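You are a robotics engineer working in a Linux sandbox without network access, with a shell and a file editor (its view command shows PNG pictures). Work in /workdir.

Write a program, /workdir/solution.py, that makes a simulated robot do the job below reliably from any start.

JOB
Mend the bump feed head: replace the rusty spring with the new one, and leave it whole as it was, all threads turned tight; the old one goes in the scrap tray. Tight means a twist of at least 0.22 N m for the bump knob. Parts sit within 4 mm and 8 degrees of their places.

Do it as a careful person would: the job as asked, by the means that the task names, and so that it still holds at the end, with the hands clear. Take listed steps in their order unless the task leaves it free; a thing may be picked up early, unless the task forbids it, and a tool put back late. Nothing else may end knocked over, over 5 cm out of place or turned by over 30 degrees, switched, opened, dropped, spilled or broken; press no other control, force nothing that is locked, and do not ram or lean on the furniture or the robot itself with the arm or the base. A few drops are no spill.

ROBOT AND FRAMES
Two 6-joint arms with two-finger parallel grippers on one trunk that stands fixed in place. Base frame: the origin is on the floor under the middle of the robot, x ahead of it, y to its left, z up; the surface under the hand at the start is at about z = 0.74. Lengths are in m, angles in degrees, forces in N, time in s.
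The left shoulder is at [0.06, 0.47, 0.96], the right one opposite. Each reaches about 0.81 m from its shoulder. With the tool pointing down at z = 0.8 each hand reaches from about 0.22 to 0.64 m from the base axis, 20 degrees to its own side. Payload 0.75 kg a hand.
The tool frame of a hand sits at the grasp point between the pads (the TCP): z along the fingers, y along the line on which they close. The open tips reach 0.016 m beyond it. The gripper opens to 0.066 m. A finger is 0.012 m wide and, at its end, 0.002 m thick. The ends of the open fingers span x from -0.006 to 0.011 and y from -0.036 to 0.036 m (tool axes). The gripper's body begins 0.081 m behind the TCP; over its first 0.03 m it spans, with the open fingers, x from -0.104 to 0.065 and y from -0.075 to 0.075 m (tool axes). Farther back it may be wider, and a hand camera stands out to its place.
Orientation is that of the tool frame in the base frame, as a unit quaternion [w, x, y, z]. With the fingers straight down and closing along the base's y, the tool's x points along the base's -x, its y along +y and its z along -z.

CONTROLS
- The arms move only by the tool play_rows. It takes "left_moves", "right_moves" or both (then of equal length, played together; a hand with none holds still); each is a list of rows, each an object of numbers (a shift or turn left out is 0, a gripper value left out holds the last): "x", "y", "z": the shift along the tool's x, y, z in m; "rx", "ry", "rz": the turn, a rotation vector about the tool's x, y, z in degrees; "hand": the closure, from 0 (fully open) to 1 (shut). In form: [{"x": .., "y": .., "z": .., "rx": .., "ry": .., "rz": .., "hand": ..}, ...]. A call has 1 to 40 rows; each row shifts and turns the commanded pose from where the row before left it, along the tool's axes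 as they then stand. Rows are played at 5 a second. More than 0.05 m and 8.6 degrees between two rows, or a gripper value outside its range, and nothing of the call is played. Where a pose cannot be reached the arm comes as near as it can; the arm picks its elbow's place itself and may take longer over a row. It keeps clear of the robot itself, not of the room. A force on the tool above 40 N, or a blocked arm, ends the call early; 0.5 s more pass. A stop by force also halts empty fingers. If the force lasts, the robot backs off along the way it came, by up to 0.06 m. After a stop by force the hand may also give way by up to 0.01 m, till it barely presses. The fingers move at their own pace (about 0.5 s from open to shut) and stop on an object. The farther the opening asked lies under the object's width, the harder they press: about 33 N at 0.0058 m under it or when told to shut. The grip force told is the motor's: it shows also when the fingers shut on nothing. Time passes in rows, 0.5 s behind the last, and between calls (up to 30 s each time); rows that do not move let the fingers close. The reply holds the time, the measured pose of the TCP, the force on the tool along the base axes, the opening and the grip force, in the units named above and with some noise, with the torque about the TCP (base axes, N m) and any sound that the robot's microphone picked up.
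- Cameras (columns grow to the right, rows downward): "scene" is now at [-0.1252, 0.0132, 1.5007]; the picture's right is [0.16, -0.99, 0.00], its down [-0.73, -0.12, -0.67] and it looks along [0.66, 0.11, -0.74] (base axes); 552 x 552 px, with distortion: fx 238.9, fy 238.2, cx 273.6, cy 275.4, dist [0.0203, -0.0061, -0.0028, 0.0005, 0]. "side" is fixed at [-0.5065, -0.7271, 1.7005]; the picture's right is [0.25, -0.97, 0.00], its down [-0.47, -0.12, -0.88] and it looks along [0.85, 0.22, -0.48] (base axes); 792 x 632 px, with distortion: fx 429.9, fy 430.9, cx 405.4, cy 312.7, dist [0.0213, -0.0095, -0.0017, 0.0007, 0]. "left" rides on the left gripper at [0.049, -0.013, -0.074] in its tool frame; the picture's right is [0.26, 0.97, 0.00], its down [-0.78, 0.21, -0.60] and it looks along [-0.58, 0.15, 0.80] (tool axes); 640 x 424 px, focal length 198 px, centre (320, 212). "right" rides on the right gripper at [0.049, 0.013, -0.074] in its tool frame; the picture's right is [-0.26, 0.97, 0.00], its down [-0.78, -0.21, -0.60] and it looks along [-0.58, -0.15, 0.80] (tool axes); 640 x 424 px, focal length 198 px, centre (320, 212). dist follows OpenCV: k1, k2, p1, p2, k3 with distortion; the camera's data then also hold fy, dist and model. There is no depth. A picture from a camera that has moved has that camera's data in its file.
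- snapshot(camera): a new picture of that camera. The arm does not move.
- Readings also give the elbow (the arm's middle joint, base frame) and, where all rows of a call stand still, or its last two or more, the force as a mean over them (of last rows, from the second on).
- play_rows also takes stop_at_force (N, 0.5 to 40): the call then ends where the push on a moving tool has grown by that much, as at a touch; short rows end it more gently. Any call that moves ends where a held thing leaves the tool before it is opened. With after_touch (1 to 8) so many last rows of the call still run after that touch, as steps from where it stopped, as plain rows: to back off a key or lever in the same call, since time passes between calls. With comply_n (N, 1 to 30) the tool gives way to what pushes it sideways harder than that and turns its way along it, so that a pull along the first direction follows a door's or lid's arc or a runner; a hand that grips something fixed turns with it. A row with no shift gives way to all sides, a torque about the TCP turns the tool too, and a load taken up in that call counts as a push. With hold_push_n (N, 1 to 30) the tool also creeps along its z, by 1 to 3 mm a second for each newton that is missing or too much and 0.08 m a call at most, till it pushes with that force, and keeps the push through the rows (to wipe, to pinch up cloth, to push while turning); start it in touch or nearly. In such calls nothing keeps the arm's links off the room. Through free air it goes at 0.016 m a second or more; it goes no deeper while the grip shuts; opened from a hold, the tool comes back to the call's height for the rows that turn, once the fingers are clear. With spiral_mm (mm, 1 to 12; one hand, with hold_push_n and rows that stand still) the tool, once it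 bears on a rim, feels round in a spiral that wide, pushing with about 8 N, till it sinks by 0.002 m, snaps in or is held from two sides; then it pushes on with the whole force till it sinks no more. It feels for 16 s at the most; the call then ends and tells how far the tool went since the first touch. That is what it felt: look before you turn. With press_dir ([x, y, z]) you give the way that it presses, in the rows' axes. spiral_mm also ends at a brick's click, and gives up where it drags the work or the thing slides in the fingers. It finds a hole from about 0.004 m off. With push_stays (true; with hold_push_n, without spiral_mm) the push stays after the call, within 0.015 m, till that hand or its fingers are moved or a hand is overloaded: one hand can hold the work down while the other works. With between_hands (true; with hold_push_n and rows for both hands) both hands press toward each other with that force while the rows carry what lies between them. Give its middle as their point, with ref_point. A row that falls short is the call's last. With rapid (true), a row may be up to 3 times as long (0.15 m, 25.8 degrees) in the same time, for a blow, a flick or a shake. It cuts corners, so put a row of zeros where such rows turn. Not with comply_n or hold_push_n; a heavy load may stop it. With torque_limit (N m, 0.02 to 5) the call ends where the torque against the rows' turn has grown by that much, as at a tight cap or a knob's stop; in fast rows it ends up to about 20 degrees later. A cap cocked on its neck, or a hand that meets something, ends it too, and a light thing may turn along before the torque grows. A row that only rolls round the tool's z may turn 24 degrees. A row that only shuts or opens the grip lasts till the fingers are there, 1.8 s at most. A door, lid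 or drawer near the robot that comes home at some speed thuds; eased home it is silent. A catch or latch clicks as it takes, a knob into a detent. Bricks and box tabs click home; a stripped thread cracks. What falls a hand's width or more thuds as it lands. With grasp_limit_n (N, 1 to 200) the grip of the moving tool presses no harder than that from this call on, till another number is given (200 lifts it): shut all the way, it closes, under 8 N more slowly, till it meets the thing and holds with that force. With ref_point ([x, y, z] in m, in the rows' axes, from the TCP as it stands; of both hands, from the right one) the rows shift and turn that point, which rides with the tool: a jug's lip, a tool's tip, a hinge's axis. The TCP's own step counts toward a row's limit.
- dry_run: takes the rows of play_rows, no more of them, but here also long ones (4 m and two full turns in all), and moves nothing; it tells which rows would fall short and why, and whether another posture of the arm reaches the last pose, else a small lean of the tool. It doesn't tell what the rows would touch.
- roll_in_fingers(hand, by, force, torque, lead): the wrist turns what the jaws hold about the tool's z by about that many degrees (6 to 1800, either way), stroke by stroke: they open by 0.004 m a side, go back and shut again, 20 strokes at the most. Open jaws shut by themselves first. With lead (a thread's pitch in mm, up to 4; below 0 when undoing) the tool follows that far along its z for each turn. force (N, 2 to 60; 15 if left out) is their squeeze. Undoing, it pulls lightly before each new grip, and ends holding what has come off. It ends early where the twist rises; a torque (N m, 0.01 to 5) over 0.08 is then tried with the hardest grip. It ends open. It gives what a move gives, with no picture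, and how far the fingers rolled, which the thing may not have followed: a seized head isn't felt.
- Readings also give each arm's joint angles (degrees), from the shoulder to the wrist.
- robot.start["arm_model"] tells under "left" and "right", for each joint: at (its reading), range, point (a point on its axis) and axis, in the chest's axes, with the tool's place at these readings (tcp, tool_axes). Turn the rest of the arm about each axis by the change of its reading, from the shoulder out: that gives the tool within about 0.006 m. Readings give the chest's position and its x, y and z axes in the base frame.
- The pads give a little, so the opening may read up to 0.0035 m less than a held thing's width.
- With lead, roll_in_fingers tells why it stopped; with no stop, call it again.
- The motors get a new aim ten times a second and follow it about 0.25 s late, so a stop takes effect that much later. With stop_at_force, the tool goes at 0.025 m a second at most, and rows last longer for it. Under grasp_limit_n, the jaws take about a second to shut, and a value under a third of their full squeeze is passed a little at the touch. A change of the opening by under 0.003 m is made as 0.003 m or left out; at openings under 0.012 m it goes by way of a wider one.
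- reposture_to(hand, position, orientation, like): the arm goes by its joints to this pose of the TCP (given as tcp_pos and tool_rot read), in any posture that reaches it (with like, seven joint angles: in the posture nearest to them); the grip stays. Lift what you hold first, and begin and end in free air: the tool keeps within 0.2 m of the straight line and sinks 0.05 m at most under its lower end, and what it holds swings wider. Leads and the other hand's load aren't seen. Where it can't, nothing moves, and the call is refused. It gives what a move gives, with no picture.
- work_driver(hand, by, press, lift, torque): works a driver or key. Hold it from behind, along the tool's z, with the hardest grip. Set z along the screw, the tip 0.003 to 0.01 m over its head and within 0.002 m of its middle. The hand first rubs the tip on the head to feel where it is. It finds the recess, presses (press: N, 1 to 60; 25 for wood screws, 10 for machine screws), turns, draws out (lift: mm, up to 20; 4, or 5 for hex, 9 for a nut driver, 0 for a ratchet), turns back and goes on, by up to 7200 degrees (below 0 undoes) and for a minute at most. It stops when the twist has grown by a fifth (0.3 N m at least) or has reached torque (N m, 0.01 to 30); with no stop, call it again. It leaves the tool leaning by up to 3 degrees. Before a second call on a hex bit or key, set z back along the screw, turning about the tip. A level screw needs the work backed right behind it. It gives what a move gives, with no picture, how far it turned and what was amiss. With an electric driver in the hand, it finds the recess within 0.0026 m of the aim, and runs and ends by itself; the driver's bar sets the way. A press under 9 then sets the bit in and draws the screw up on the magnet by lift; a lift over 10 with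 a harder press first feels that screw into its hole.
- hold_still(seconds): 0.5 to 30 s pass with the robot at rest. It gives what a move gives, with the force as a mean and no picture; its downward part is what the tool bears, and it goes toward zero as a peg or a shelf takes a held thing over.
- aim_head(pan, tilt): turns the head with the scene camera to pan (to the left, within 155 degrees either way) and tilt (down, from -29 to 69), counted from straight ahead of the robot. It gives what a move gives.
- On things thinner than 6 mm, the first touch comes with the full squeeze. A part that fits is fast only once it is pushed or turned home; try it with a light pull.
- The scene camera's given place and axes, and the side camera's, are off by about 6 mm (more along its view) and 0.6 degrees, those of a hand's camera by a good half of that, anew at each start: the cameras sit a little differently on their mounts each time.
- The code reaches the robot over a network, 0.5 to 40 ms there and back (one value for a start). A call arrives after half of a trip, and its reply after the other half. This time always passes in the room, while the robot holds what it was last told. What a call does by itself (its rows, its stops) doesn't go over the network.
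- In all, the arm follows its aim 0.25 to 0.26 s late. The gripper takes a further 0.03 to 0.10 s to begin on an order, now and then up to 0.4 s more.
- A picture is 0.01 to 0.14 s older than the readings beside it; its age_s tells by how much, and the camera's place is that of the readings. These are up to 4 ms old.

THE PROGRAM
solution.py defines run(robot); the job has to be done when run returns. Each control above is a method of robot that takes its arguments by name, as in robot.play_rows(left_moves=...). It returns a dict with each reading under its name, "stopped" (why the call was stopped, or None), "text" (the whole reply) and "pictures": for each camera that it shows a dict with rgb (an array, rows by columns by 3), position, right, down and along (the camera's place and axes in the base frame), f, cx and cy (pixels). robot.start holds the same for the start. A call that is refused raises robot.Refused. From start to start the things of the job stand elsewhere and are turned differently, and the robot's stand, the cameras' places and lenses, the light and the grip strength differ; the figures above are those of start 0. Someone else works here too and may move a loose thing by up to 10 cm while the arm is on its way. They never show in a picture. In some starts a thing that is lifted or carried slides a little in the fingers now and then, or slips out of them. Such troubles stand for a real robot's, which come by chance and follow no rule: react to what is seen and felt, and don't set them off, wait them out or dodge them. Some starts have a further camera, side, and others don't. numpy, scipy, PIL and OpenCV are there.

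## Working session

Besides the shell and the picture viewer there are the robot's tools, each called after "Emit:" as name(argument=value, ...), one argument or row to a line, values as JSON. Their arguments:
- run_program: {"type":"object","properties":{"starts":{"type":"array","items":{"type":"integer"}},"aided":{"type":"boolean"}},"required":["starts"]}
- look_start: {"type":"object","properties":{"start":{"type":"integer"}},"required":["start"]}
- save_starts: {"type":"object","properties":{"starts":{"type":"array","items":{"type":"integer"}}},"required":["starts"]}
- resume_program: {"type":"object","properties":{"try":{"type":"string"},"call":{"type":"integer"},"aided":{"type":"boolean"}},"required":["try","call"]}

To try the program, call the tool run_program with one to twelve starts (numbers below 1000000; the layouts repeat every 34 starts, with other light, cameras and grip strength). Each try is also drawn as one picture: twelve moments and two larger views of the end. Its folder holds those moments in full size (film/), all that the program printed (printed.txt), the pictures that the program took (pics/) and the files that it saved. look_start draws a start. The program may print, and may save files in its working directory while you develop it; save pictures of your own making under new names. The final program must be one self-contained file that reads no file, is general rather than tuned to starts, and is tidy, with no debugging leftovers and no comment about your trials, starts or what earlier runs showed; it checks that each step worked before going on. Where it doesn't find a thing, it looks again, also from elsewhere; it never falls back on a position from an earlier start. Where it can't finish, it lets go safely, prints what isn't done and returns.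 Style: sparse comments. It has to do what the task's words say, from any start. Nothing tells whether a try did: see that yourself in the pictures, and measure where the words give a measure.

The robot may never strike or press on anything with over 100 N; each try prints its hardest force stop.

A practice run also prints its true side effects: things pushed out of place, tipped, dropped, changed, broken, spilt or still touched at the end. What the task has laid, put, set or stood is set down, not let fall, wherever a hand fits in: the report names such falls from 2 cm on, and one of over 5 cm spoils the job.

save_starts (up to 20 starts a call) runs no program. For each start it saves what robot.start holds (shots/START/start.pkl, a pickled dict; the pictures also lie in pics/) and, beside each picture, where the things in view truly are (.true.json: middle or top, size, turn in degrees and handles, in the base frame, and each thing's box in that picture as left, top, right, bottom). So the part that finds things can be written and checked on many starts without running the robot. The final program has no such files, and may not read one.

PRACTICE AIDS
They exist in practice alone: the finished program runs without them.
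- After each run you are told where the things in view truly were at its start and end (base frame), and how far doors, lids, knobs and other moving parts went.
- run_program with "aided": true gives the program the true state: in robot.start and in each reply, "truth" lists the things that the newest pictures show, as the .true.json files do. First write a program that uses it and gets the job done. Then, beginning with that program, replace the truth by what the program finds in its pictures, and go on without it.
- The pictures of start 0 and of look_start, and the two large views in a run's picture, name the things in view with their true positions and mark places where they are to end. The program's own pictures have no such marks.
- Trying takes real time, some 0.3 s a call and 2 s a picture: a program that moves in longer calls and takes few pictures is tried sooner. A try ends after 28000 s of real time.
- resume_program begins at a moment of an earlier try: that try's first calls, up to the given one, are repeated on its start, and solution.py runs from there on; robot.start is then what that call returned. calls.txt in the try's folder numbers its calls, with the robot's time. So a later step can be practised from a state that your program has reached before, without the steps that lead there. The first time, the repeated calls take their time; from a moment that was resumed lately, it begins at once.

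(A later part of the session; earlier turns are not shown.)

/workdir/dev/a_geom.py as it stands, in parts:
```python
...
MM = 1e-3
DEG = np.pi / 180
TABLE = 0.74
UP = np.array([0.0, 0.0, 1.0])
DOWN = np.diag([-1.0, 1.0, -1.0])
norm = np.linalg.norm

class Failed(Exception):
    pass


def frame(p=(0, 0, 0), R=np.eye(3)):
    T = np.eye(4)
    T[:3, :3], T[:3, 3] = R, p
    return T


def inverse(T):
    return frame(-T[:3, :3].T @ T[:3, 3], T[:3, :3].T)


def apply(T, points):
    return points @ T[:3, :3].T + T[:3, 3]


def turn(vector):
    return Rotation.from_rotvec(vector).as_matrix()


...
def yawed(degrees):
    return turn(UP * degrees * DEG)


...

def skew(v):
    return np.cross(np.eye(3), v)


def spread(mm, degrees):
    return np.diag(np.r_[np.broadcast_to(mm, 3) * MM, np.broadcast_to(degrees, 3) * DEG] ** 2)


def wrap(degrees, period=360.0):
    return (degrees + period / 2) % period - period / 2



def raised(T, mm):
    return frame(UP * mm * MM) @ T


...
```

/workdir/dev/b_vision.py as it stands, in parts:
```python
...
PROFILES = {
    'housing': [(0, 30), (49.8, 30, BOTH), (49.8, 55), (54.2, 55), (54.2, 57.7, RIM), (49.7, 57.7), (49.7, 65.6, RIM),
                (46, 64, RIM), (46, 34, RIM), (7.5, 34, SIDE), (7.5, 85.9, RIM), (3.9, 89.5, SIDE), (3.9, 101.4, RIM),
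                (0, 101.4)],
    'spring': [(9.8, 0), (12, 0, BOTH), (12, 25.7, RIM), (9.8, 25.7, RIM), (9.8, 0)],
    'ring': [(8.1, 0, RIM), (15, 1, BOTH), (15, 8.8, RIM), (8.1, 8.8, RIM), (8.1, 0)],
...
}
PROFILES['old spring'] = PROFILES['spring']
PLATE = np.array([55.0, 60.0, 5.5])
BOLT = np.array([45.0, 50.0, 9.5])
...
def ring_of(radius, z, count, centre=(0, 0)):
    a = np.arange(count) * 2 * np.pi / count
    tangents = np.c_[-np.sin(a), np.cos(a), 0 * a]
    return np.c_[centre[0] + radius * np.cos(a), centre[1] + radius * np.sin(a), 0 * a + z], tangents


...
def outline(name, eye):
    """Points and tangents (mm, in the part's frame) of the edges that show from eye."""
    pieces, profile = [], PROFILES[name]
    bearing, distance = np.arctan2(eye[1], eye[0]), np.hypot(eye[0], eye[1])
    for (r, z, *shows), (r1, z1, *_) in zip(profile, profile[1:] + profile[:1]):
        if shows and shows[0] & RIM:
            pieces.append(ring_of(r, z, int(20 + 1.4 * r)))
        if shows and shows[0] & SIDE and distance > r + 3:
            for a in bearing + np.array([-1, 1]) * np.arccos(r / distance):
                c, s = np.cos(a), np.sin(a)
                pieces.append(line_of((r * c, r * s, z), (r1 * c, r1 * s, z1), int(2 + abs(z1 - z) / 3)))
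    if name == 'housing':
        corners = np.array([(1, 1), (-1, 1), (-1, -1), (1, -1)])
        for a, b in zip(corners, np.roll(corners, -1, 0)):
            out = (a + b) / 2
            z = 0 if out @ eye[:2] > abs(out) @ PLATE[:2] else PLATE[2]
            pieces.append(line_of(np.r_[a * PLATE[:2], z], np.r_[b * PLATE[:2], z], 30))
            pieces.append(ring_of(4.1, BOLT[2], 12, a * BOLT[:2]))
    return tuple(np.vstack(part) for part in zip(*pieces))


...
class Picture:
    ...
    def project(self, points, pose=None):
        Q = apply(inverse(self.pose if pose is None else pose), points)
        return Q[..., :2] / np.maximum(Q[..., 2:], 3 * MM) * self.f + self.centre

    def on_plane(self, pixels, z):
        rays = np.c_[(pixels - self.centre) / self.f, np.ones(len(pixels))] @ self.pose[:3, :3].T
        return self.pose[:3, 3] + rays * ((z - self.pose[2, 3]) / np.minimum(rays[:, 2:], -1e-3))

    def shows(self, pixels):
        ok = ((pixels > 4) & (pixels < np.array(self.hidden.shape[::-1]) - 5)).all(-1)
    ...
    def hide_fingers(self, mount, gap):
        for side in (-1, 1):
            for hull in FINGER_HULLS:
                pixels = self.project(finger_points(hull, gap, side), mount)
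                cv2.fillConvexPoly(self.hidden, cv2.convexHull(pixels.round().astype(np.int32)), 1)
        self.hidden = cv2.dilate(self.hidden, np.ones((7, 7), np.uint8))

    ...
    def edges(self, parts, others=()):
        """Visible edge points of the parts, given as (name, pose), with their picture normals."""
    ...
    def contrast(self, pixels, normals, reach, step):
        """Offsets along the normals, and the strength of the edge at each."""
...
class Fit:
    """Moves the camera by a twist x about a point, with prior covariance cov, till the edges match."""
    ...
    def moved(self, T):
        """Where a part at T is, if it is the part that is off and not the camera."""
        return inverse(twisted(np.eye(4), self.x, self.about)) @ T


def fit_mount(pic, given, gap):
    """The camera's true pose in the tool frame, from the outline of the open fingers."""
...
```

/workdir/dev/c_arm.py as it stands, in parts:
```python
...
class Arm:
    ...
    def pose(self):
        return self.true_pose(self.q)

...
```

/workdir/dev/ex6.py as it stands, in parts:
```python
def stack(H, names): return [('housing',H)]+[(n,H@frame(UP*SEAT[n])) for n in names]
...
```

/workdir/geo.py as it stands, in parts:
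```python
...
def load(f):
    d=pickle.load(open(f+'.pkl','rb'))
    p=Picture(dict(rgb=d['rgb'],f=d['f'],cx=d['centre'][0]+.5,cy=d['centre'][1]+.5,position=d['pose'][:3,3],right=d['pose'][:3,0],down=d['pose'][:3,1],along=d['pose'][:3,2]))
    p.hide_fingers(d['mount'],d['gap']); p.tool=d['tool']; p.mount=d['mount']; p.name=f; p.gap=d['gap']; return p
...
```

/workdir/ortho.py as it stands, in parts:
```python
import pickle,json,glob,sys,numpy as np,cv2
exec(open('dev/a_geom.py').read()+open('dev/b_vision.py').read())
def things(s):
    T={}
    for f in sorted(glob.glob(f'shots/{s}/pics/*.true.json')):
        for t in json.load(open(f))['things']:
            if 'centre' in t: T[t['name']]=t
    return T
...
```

```bash
cd /workdir && mkdir -p old && cp dev/*.py old/ && rm dev/ex*.py dev/lib0.py && python3 - <<'E'
import re
a=open('dev/a_geom.py').read()
a=a.replace('''def skew(v):
    return np.cross(np.eye(3), v)


''','').replace('''def wrap(degrees, period=360.0):
    return (degrees + period / 2) % period - period / 2



''','''def ramp(x, low, high):
    return np.clip((x - low) / (high - low), 0, 1)


def bearing(v):
    return np.arctan2(v[1], v[0]) / DEG


def tilt(T):
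    return np.arccos(np.clip(T[2, 2], -1, 1)) / DEG


def on_table(xy, yaw=0.0):
    return frame([xy[0], xy[1], TABLE], yawed(yaw))


def pointing(yaw, lean=0.0):
    """The tool's axes: fingers down, leaning ahead by lean, the camera looking along yaw."""
    return yawed(yaw) @ turn([0, -lean * DEG, 0]) @ DOWN


''').replace('''class Failed(Exception):
    pass
''','''class Failed(Exception):
    """A step did not work."""
''')
open('dev/a_geom.py','w').write(a+'\n')
b=open('dev/b_vision.py').read()
b=b.replace("bearing, distance = np.arctan2","towards, distance = np.arctan2").replace("for a in bearing + np","for a in towards + np")
b=b.replace('''    def on_plane(self, pixels, z):
        rays = np.c_[(pixels - self.centre) / self.f, np.ones(len(pixels))] @ self.pose[:3, :3].T
        return self.pose[:3, 3] + rays * ((z - self.pose[2, 3]) / np.minimum(rays[:, 2:], -1e-3))

''','')
open('dev/b_vision.py','w').write(b)
E
cat > dev/d_table.py <<'E'


# The table is charted on a grid. Things are told from its wood by a tint: pale (grey, white or black) or red.
CELL = 2 * MM
CORNER = np.array([0.1, -0.6])
GRID = CORNER + CELL * np.stack(np.mgrid[:330, :600], -1)
PALE, RUSTY, RED = range(3)
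TRAY = np.array([65.0, 50.0, 22.0])
# Radius, and height of the widest part, in mm.
LOOKS = {'spring': (12, 13, PALE), 'old spring': (12, 13, RUSTY), 'ring': (15, 7, PALE), 'spool': (41, 22, PALE),
         'cover': (54, 11, RED), 'knob': (23, 12, PALE), 'tray': (0, 18, PALE)}


def box(half, top):
    return np.array([(i * half[0], j * half[1], z) for i, j in ((1, 1), (-1, 1), (-1, -1), (1, -1)) for z in (0, top)])


def blocks(name):
    """Convex pieces (points in mm) that together enclose a thing."""
    if name == 'tray':
        return [box(TRAY + 2, TRAY[2])]
    profile = [corner[:2] for corner in PROFILES[name]]
    pieces = [np.vstack([ring_of(r0 + 2, z0, 16)[0], ring_of(r1 + 2, z1, 16)[0]])
              for (r0, z0), (r1, z1) in zip(profile, profile[1:]) if z0 != z1]
    return pieces + [box(PLATE + 2, BOLT[2]), box((35, 35), 30)] * (name == 'housing')


def fill(image, pixels, value):
    cv2.fillConvexPoly(image, cv2.convexHull(pixels.clip(-9999, 9999).round().astype(np.int32)), value)


def cells(points):
    return (points[..., :2] - CORNER) / CELL


def plan_view(pic, height, things=()):
    """A picture laid out on a level plane: the tints of each cell, and how well it is seen."""
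    hidden = pic.hidden.copy()
    for name, T in things:
        for block in blocks(name):
            fill(hidden, pic.project(apply(T, block * MM)), 1)
    points = np.dstack([GRID, np.full(GRID.shape[:2], TABLE + height * MM)])
    pixels, rays = pic.project(points).astype(np.float32), pic.pose[:3, 3] - points
    distance = norm(rays, axis=2)
    seen = cv2.remap(1 - hidden, pixels, None, cv2.INTER_NEAREST) * ramp(rays[..., 2] / distance, 0.35, 0.85)
    seen *= ramp(distance, 0.75, 0.3)
    r, g, b = np.log(cv2.remap(cv2.GaussianBlur(pic.rgb, (0, 0), 0.8), pixels, None, cv2.INTER_LINEAR) + 10.0).T
    blue, red = (b - r).T, ((r + b) / 2 - g).T
    wood = (seen > 0.1) & (blue < -0.3) & (red < 0.1)
    if wood.sum() < 500:
        return np.zeros((3, *seen.shape)), 0 * seen
    blue, red = blue - np.median(blue[wood]), red - np.median(red[wood])
    return np.array([ramp(blue, 0.1, 0.25), ramp(red, 0.05, 0.12), ramp(red, 0.2, 0.35)]), seen


def blend(views):
    seen = sum(weight for _, weight in views)
    return sum(tints * weight for tints, weight in views) / (seen + 1e-9), seen


def shape_score(tints, seen, tint, depth):
    """How well a shape, given as the depth (mm) of each cell inside it, is tinted and ringed by wood."""
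    def mean(image, mask):
        kernel = mask.astype(np.float32) / mask.sum()
        share = cv2.filter2D(known, -1, kernel, borderType=cv2.BORDER_CONSTANT)
        return cv2.filter2D(known * image.astype(np.float32), -1, kernel), share

    known = ramp(seen, 0, 0.15).astype(np.float32)
    inside, inner_share = mean(tints[tint], depth > 0)
    outside, outer_share = mean(tints.max(0), (depth < -5) & (depth > -15))
    return inside / np.maximum(inner_share, 0.6) - (outside + 0.1 * (1 - outer_share)) / np.maximum(outer_share, 0.3)


def shapes(name):
    """The outlines that a thing may have from above, by yaw."""
    radius = LOOKS[name][0] or norm(TRAY[:2])
    count = int((radius + 16) * MM / CELL)
    offsets = np.stack(np.mgrid[-count:count + 1, -count:count + 1], -1) * CELL / MM
    if name != 'tray':
        return [(0, radius - norm(offsets, axis=2))]
    return [(yaw, (TRAY[:2] - abs(offsets @ yawed(yaw)[:2, :2])).min(2)) for yaw in range(0, 180, 6)]


def candidates(name, tints, seen, near, within, least=0.3):
    """Poses on the table at which the tints match a thing, the best first."""
    options = shapes(name)
    scores = np.array([shape_score(tints, seen, LOOKS[name][2], depth) for _, depth in options])
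    away = norm(GRID - near[:2], axis=2) / within
    score, found = np.where(away < 1, scores.max(0) - 0.25 * away ** 2, 0), []
    while score.max() > least and len(found) < 4:
        i, j = np.unravel_index(score.argmax(), score.shape)
        found.append((on_table(GRID[i, j], options[scores[:, i, j].argmax()][0]), score[i, j]))
        score[norm(GRID - GRID[i, j], axis=2) < 30 * MM] = 0
    return found


def assembled(head, names=('housing', 'cover', 'knob')):
    return [(name, raised(head, SEAT[name])) for name in names]


def plate_yaw(pic, head):
    """The head, turned so that the edges of its plate match the picture best."""
    def support(T):
        points, normals = pic.edges(assembled(T)[:1], assembled(T)[1:])
        low = apply(inverse(T), points)[:, 2] < 12 * MM
        if low.sum() < 10:
            return 0
        _, g = pic.contrast(pic.project(points[low]), normals[low], 1, 0.5)
        return (g.max(1) ** 2 / (g.max(1) ** 2 + 0.2 ** 2)).sum() / (low.sum() + 20)

    return max((head @ frame(R=yawed(yaw)) for yaw in range(0, 180, 4)), key=support)


def spot_head(pic):
    """The best match for the whole head in a picture: its pose and how well it fits."""
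    best = None, 0
    for T, _ in candidates('cover', *plan_view(pic, 72), pic.pose[:3, 3], 0.6, 0.15):
        centre = apply(T, UP * 70 * MM)
        fit = Fit(pic, lambda: pic.edges(assembled(T)[1:]), centre, spread([6, 6, 12], [3, 3, 0.1]), 6)
        T = plate_yaw(pic, fit.moved(T))
        for T in (T, T @ frame(R=yawed(90))):
            fit = Fit(pic, lambda: pic.edges(assembled(T)), centre, spread([3, 3, 8], 2.5))
            score = fit.quality * min(1, fit.count / 250)
            if score > best[1] and tilt(fit.moved(T)) < 12:
                best = fit.moved(T), score
    return best
E
cat > an22.py <<'E'
import pickle,json,glob,sys,time
exec(open('dev/a_geom.py').read()+open('dev/b_vision.py').read()+open('dev/d_table.py').read())
SEAT = {'housing': 0,'cover': 58.3, 'knob': 89}
from ortho import things
np.set_printoptions(precision=0,suppress=True)
for s in range(34):
    d=pickle.load(open(f'shots/{s}/start.pkl','rb')); Tt=things(s); line=f'{s:2d}'
    for side in ('left','right'):
        t0=time.time()
        p=Picture(d['pictures'][side]); w,x,y,z=d[side+'_tool_rot']; tool=frame(d[side+'_tcp_pos'],Rotation.from_quat([x,y,z,w]).as_matrix())
        m,q=fit_mount(p,inverse(tool)@p.given,.066); p.pose=tool@m; p.hide_fingers(m,.066)
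        T,sc=spot_head(p)
        if T is None: line+=' | none'.ljust(44); continue
        e=(T[:3,3]-[*Tt['head cover']['centre'][:2],TABLE])*1e3
        line+=f" | {sc:.2f} {e} yaw {(bearing(T[:3,0])-Tt['head cover']['yaw'])%180-90:.0f} t{tilt(T):.0f} {time.time()-t0:.1f}s".ljust(44)
    print(line)
E
python3 an22.py
```

```text
 0 | 0.76 [-13. -13.  -0.] yaw 1 t6 1.2s       | 0.69 [-11.  12.   5.] yaw 2 t2 0.8s      
 1 | 0.79 [-5.  8. -3.] yaw -1 t2 0.7s         | 0.87 [9. 2. 3.] yaw -5 t3 0.8s           
 2 | 0.82 [ 9. 20. -1.] yaw 3 t4 0.4s          | none                                     
 3 | 0.70 [ -5. -17.   0.] yaw -1 t4 0.5s      | 0.81 [ -3. -13. -10.] yaw 2 t3 0.4s      
 4 | 0.56 [-23.  12. -14.] yaw 2 t2 0.6s       | none                                     
 5 | 0.59 [ -1. -13.  -3.] yaw -0 t6 0.6s      | none                                     
 6 | 0.65 [-8. -3. -3.] yaw 2 t4 0.6s          | 0.27 [-0.  1. 10.] yaw -5 t4 0.8s        
 7 | 0.66 [-6.  3. -3.] yaw 3 t3 0.6s          | 0.65 [12. 10.  6.] yaw 1 t8 0.6s         
 8 | 0.75 [-19. -24.   1.] yaw -5 t5 0.6s      | 0.81 [-2. -7.  0.] yaw 1 t3 0.4s         
 9 | 0.75 [ 13. -17.   7.] yaw -1 t5 0.9s      | 0.75 [ 6. -6.  2.] yaw -3 t0 0.8s        
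10 | 0.78 [16. 20. -3.] yaw 2 t6 0.4s          | 0.21 [-23.  -2.  -4.] yaw -1 t5 0.8s     
11 | 0.75 [  8. -13.  -1.] yaw 1 t3 0.4s       | 0.63 [-13.   6.   0.] yaw 2 t3 0.6s      
12 | 0.82 [ 1.  9. -2.] yaw -0 t2 0.5s         | 0.82 [-18.  12.  -1.] yaw 3 t3 0.5s      
13 | 0.80 [10. -7. -2.] yaw 2 t3 0.5s          | 0.56 [-6.  7.  0.] yaw -0 t3 0.6s        
14 | 0.66 [23.  6. -6.] yaw -4 t9 0.7s         | none                                     
15 | 0.59 [-1. -7. -2.] yaw 1 t3 0.6s          | 0.80 [8. 1. 5.] yaw 1 t5 0.8s            
16 | 0.76 [-14.  -2.  -1.] yaw -1 t4 0.8s      | none                                     
17 | 0.73 [-5. 31. -5.] yaw -0 t7 0.4s         | 0.84 [ 0. -5.  1.] yaw -3 t4 0.6s        
18 | 0.75 [-13. -20.   1.] yaw -1 t8 0.4s      | 0.20 [  87. -278.   -4.] yaw 51 t6 0.6s  
19 | 0.69 [-7. 16. -3.] yaw 5 t3 0.6s          | 0.64 [ 28. -25.   3.] yaw -2 t9 0.8s     
20 | none                                      | 0.20 [-18.   9.  -0.] yaw -65 t3 0.6s    
21 | 0.59 [-24. -11.  -7.] yaw 0 t6 0.4s       | 0.72 [8. 3. 7.] yaw 1 t6 0.8s            
22 | 0.71 [-22. -22.   1.] yaw -0 t7 0.6s      | 0.78 [  8. -11.   3.] yaw 2 t6 0.8s      
23 | 0.72 [ 4. -5. -1.] yaw -1 t3 0.4s         | 0.73 [-3. -9. -5.] yaw 1 t3 0.6s         
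24 | 0.69 [ 8.  1. -5.] yaw 1 t2 0.6s          | 0.78 [-8.  8.  1.] yaw 1 t2 0.7s         
25 | 0.80 [ 8. 33. -6.] yaw 2 t7 0.6s          | 0.22 [-29.  13.  -6.] yaw -81 t8 0.6s    
26 | 0.70 [-17. -24.   3.] yaw -1 t8 0.4s      | none                                     
27 | 0.78 [-2.  7. -4.] yaw 0 t2 0.5s          | 0.71 [  3. -17.  -5.] yaw -0 t4 0.6s     
28 | 0.21 [-15.   0.  -7.] yaw 31 t4 0.4s      | 0.82 [-10.   7.   4.] yaw 4 t2 0.7s      
29 | 0.77 [-21.   3.  -5.] yaw -3 t5 0.4s      | 0.67 [ 0. 16.  4.] yaw 2 t6 0.8s         
30 | 0.75 [-1.  7. -1.] yaw 2 t2 0.4s          | 0.64 [22. -9.  6.] yaw 4 t10 0.8s        
31 | 0.70 [-12. -10.  -4.] yaw 1 t4 0.7s       | none                                     
32 | 0.77 [-11.  -4.  -0.] yaw -4 t1 0.5s      | 0.84 [ 6. -6. -2.] yaw -3 t2 0.5s        
33 | 0.67 [ 21. -20.   6.] yaw 6 t6 0.7s       | none                                     
```

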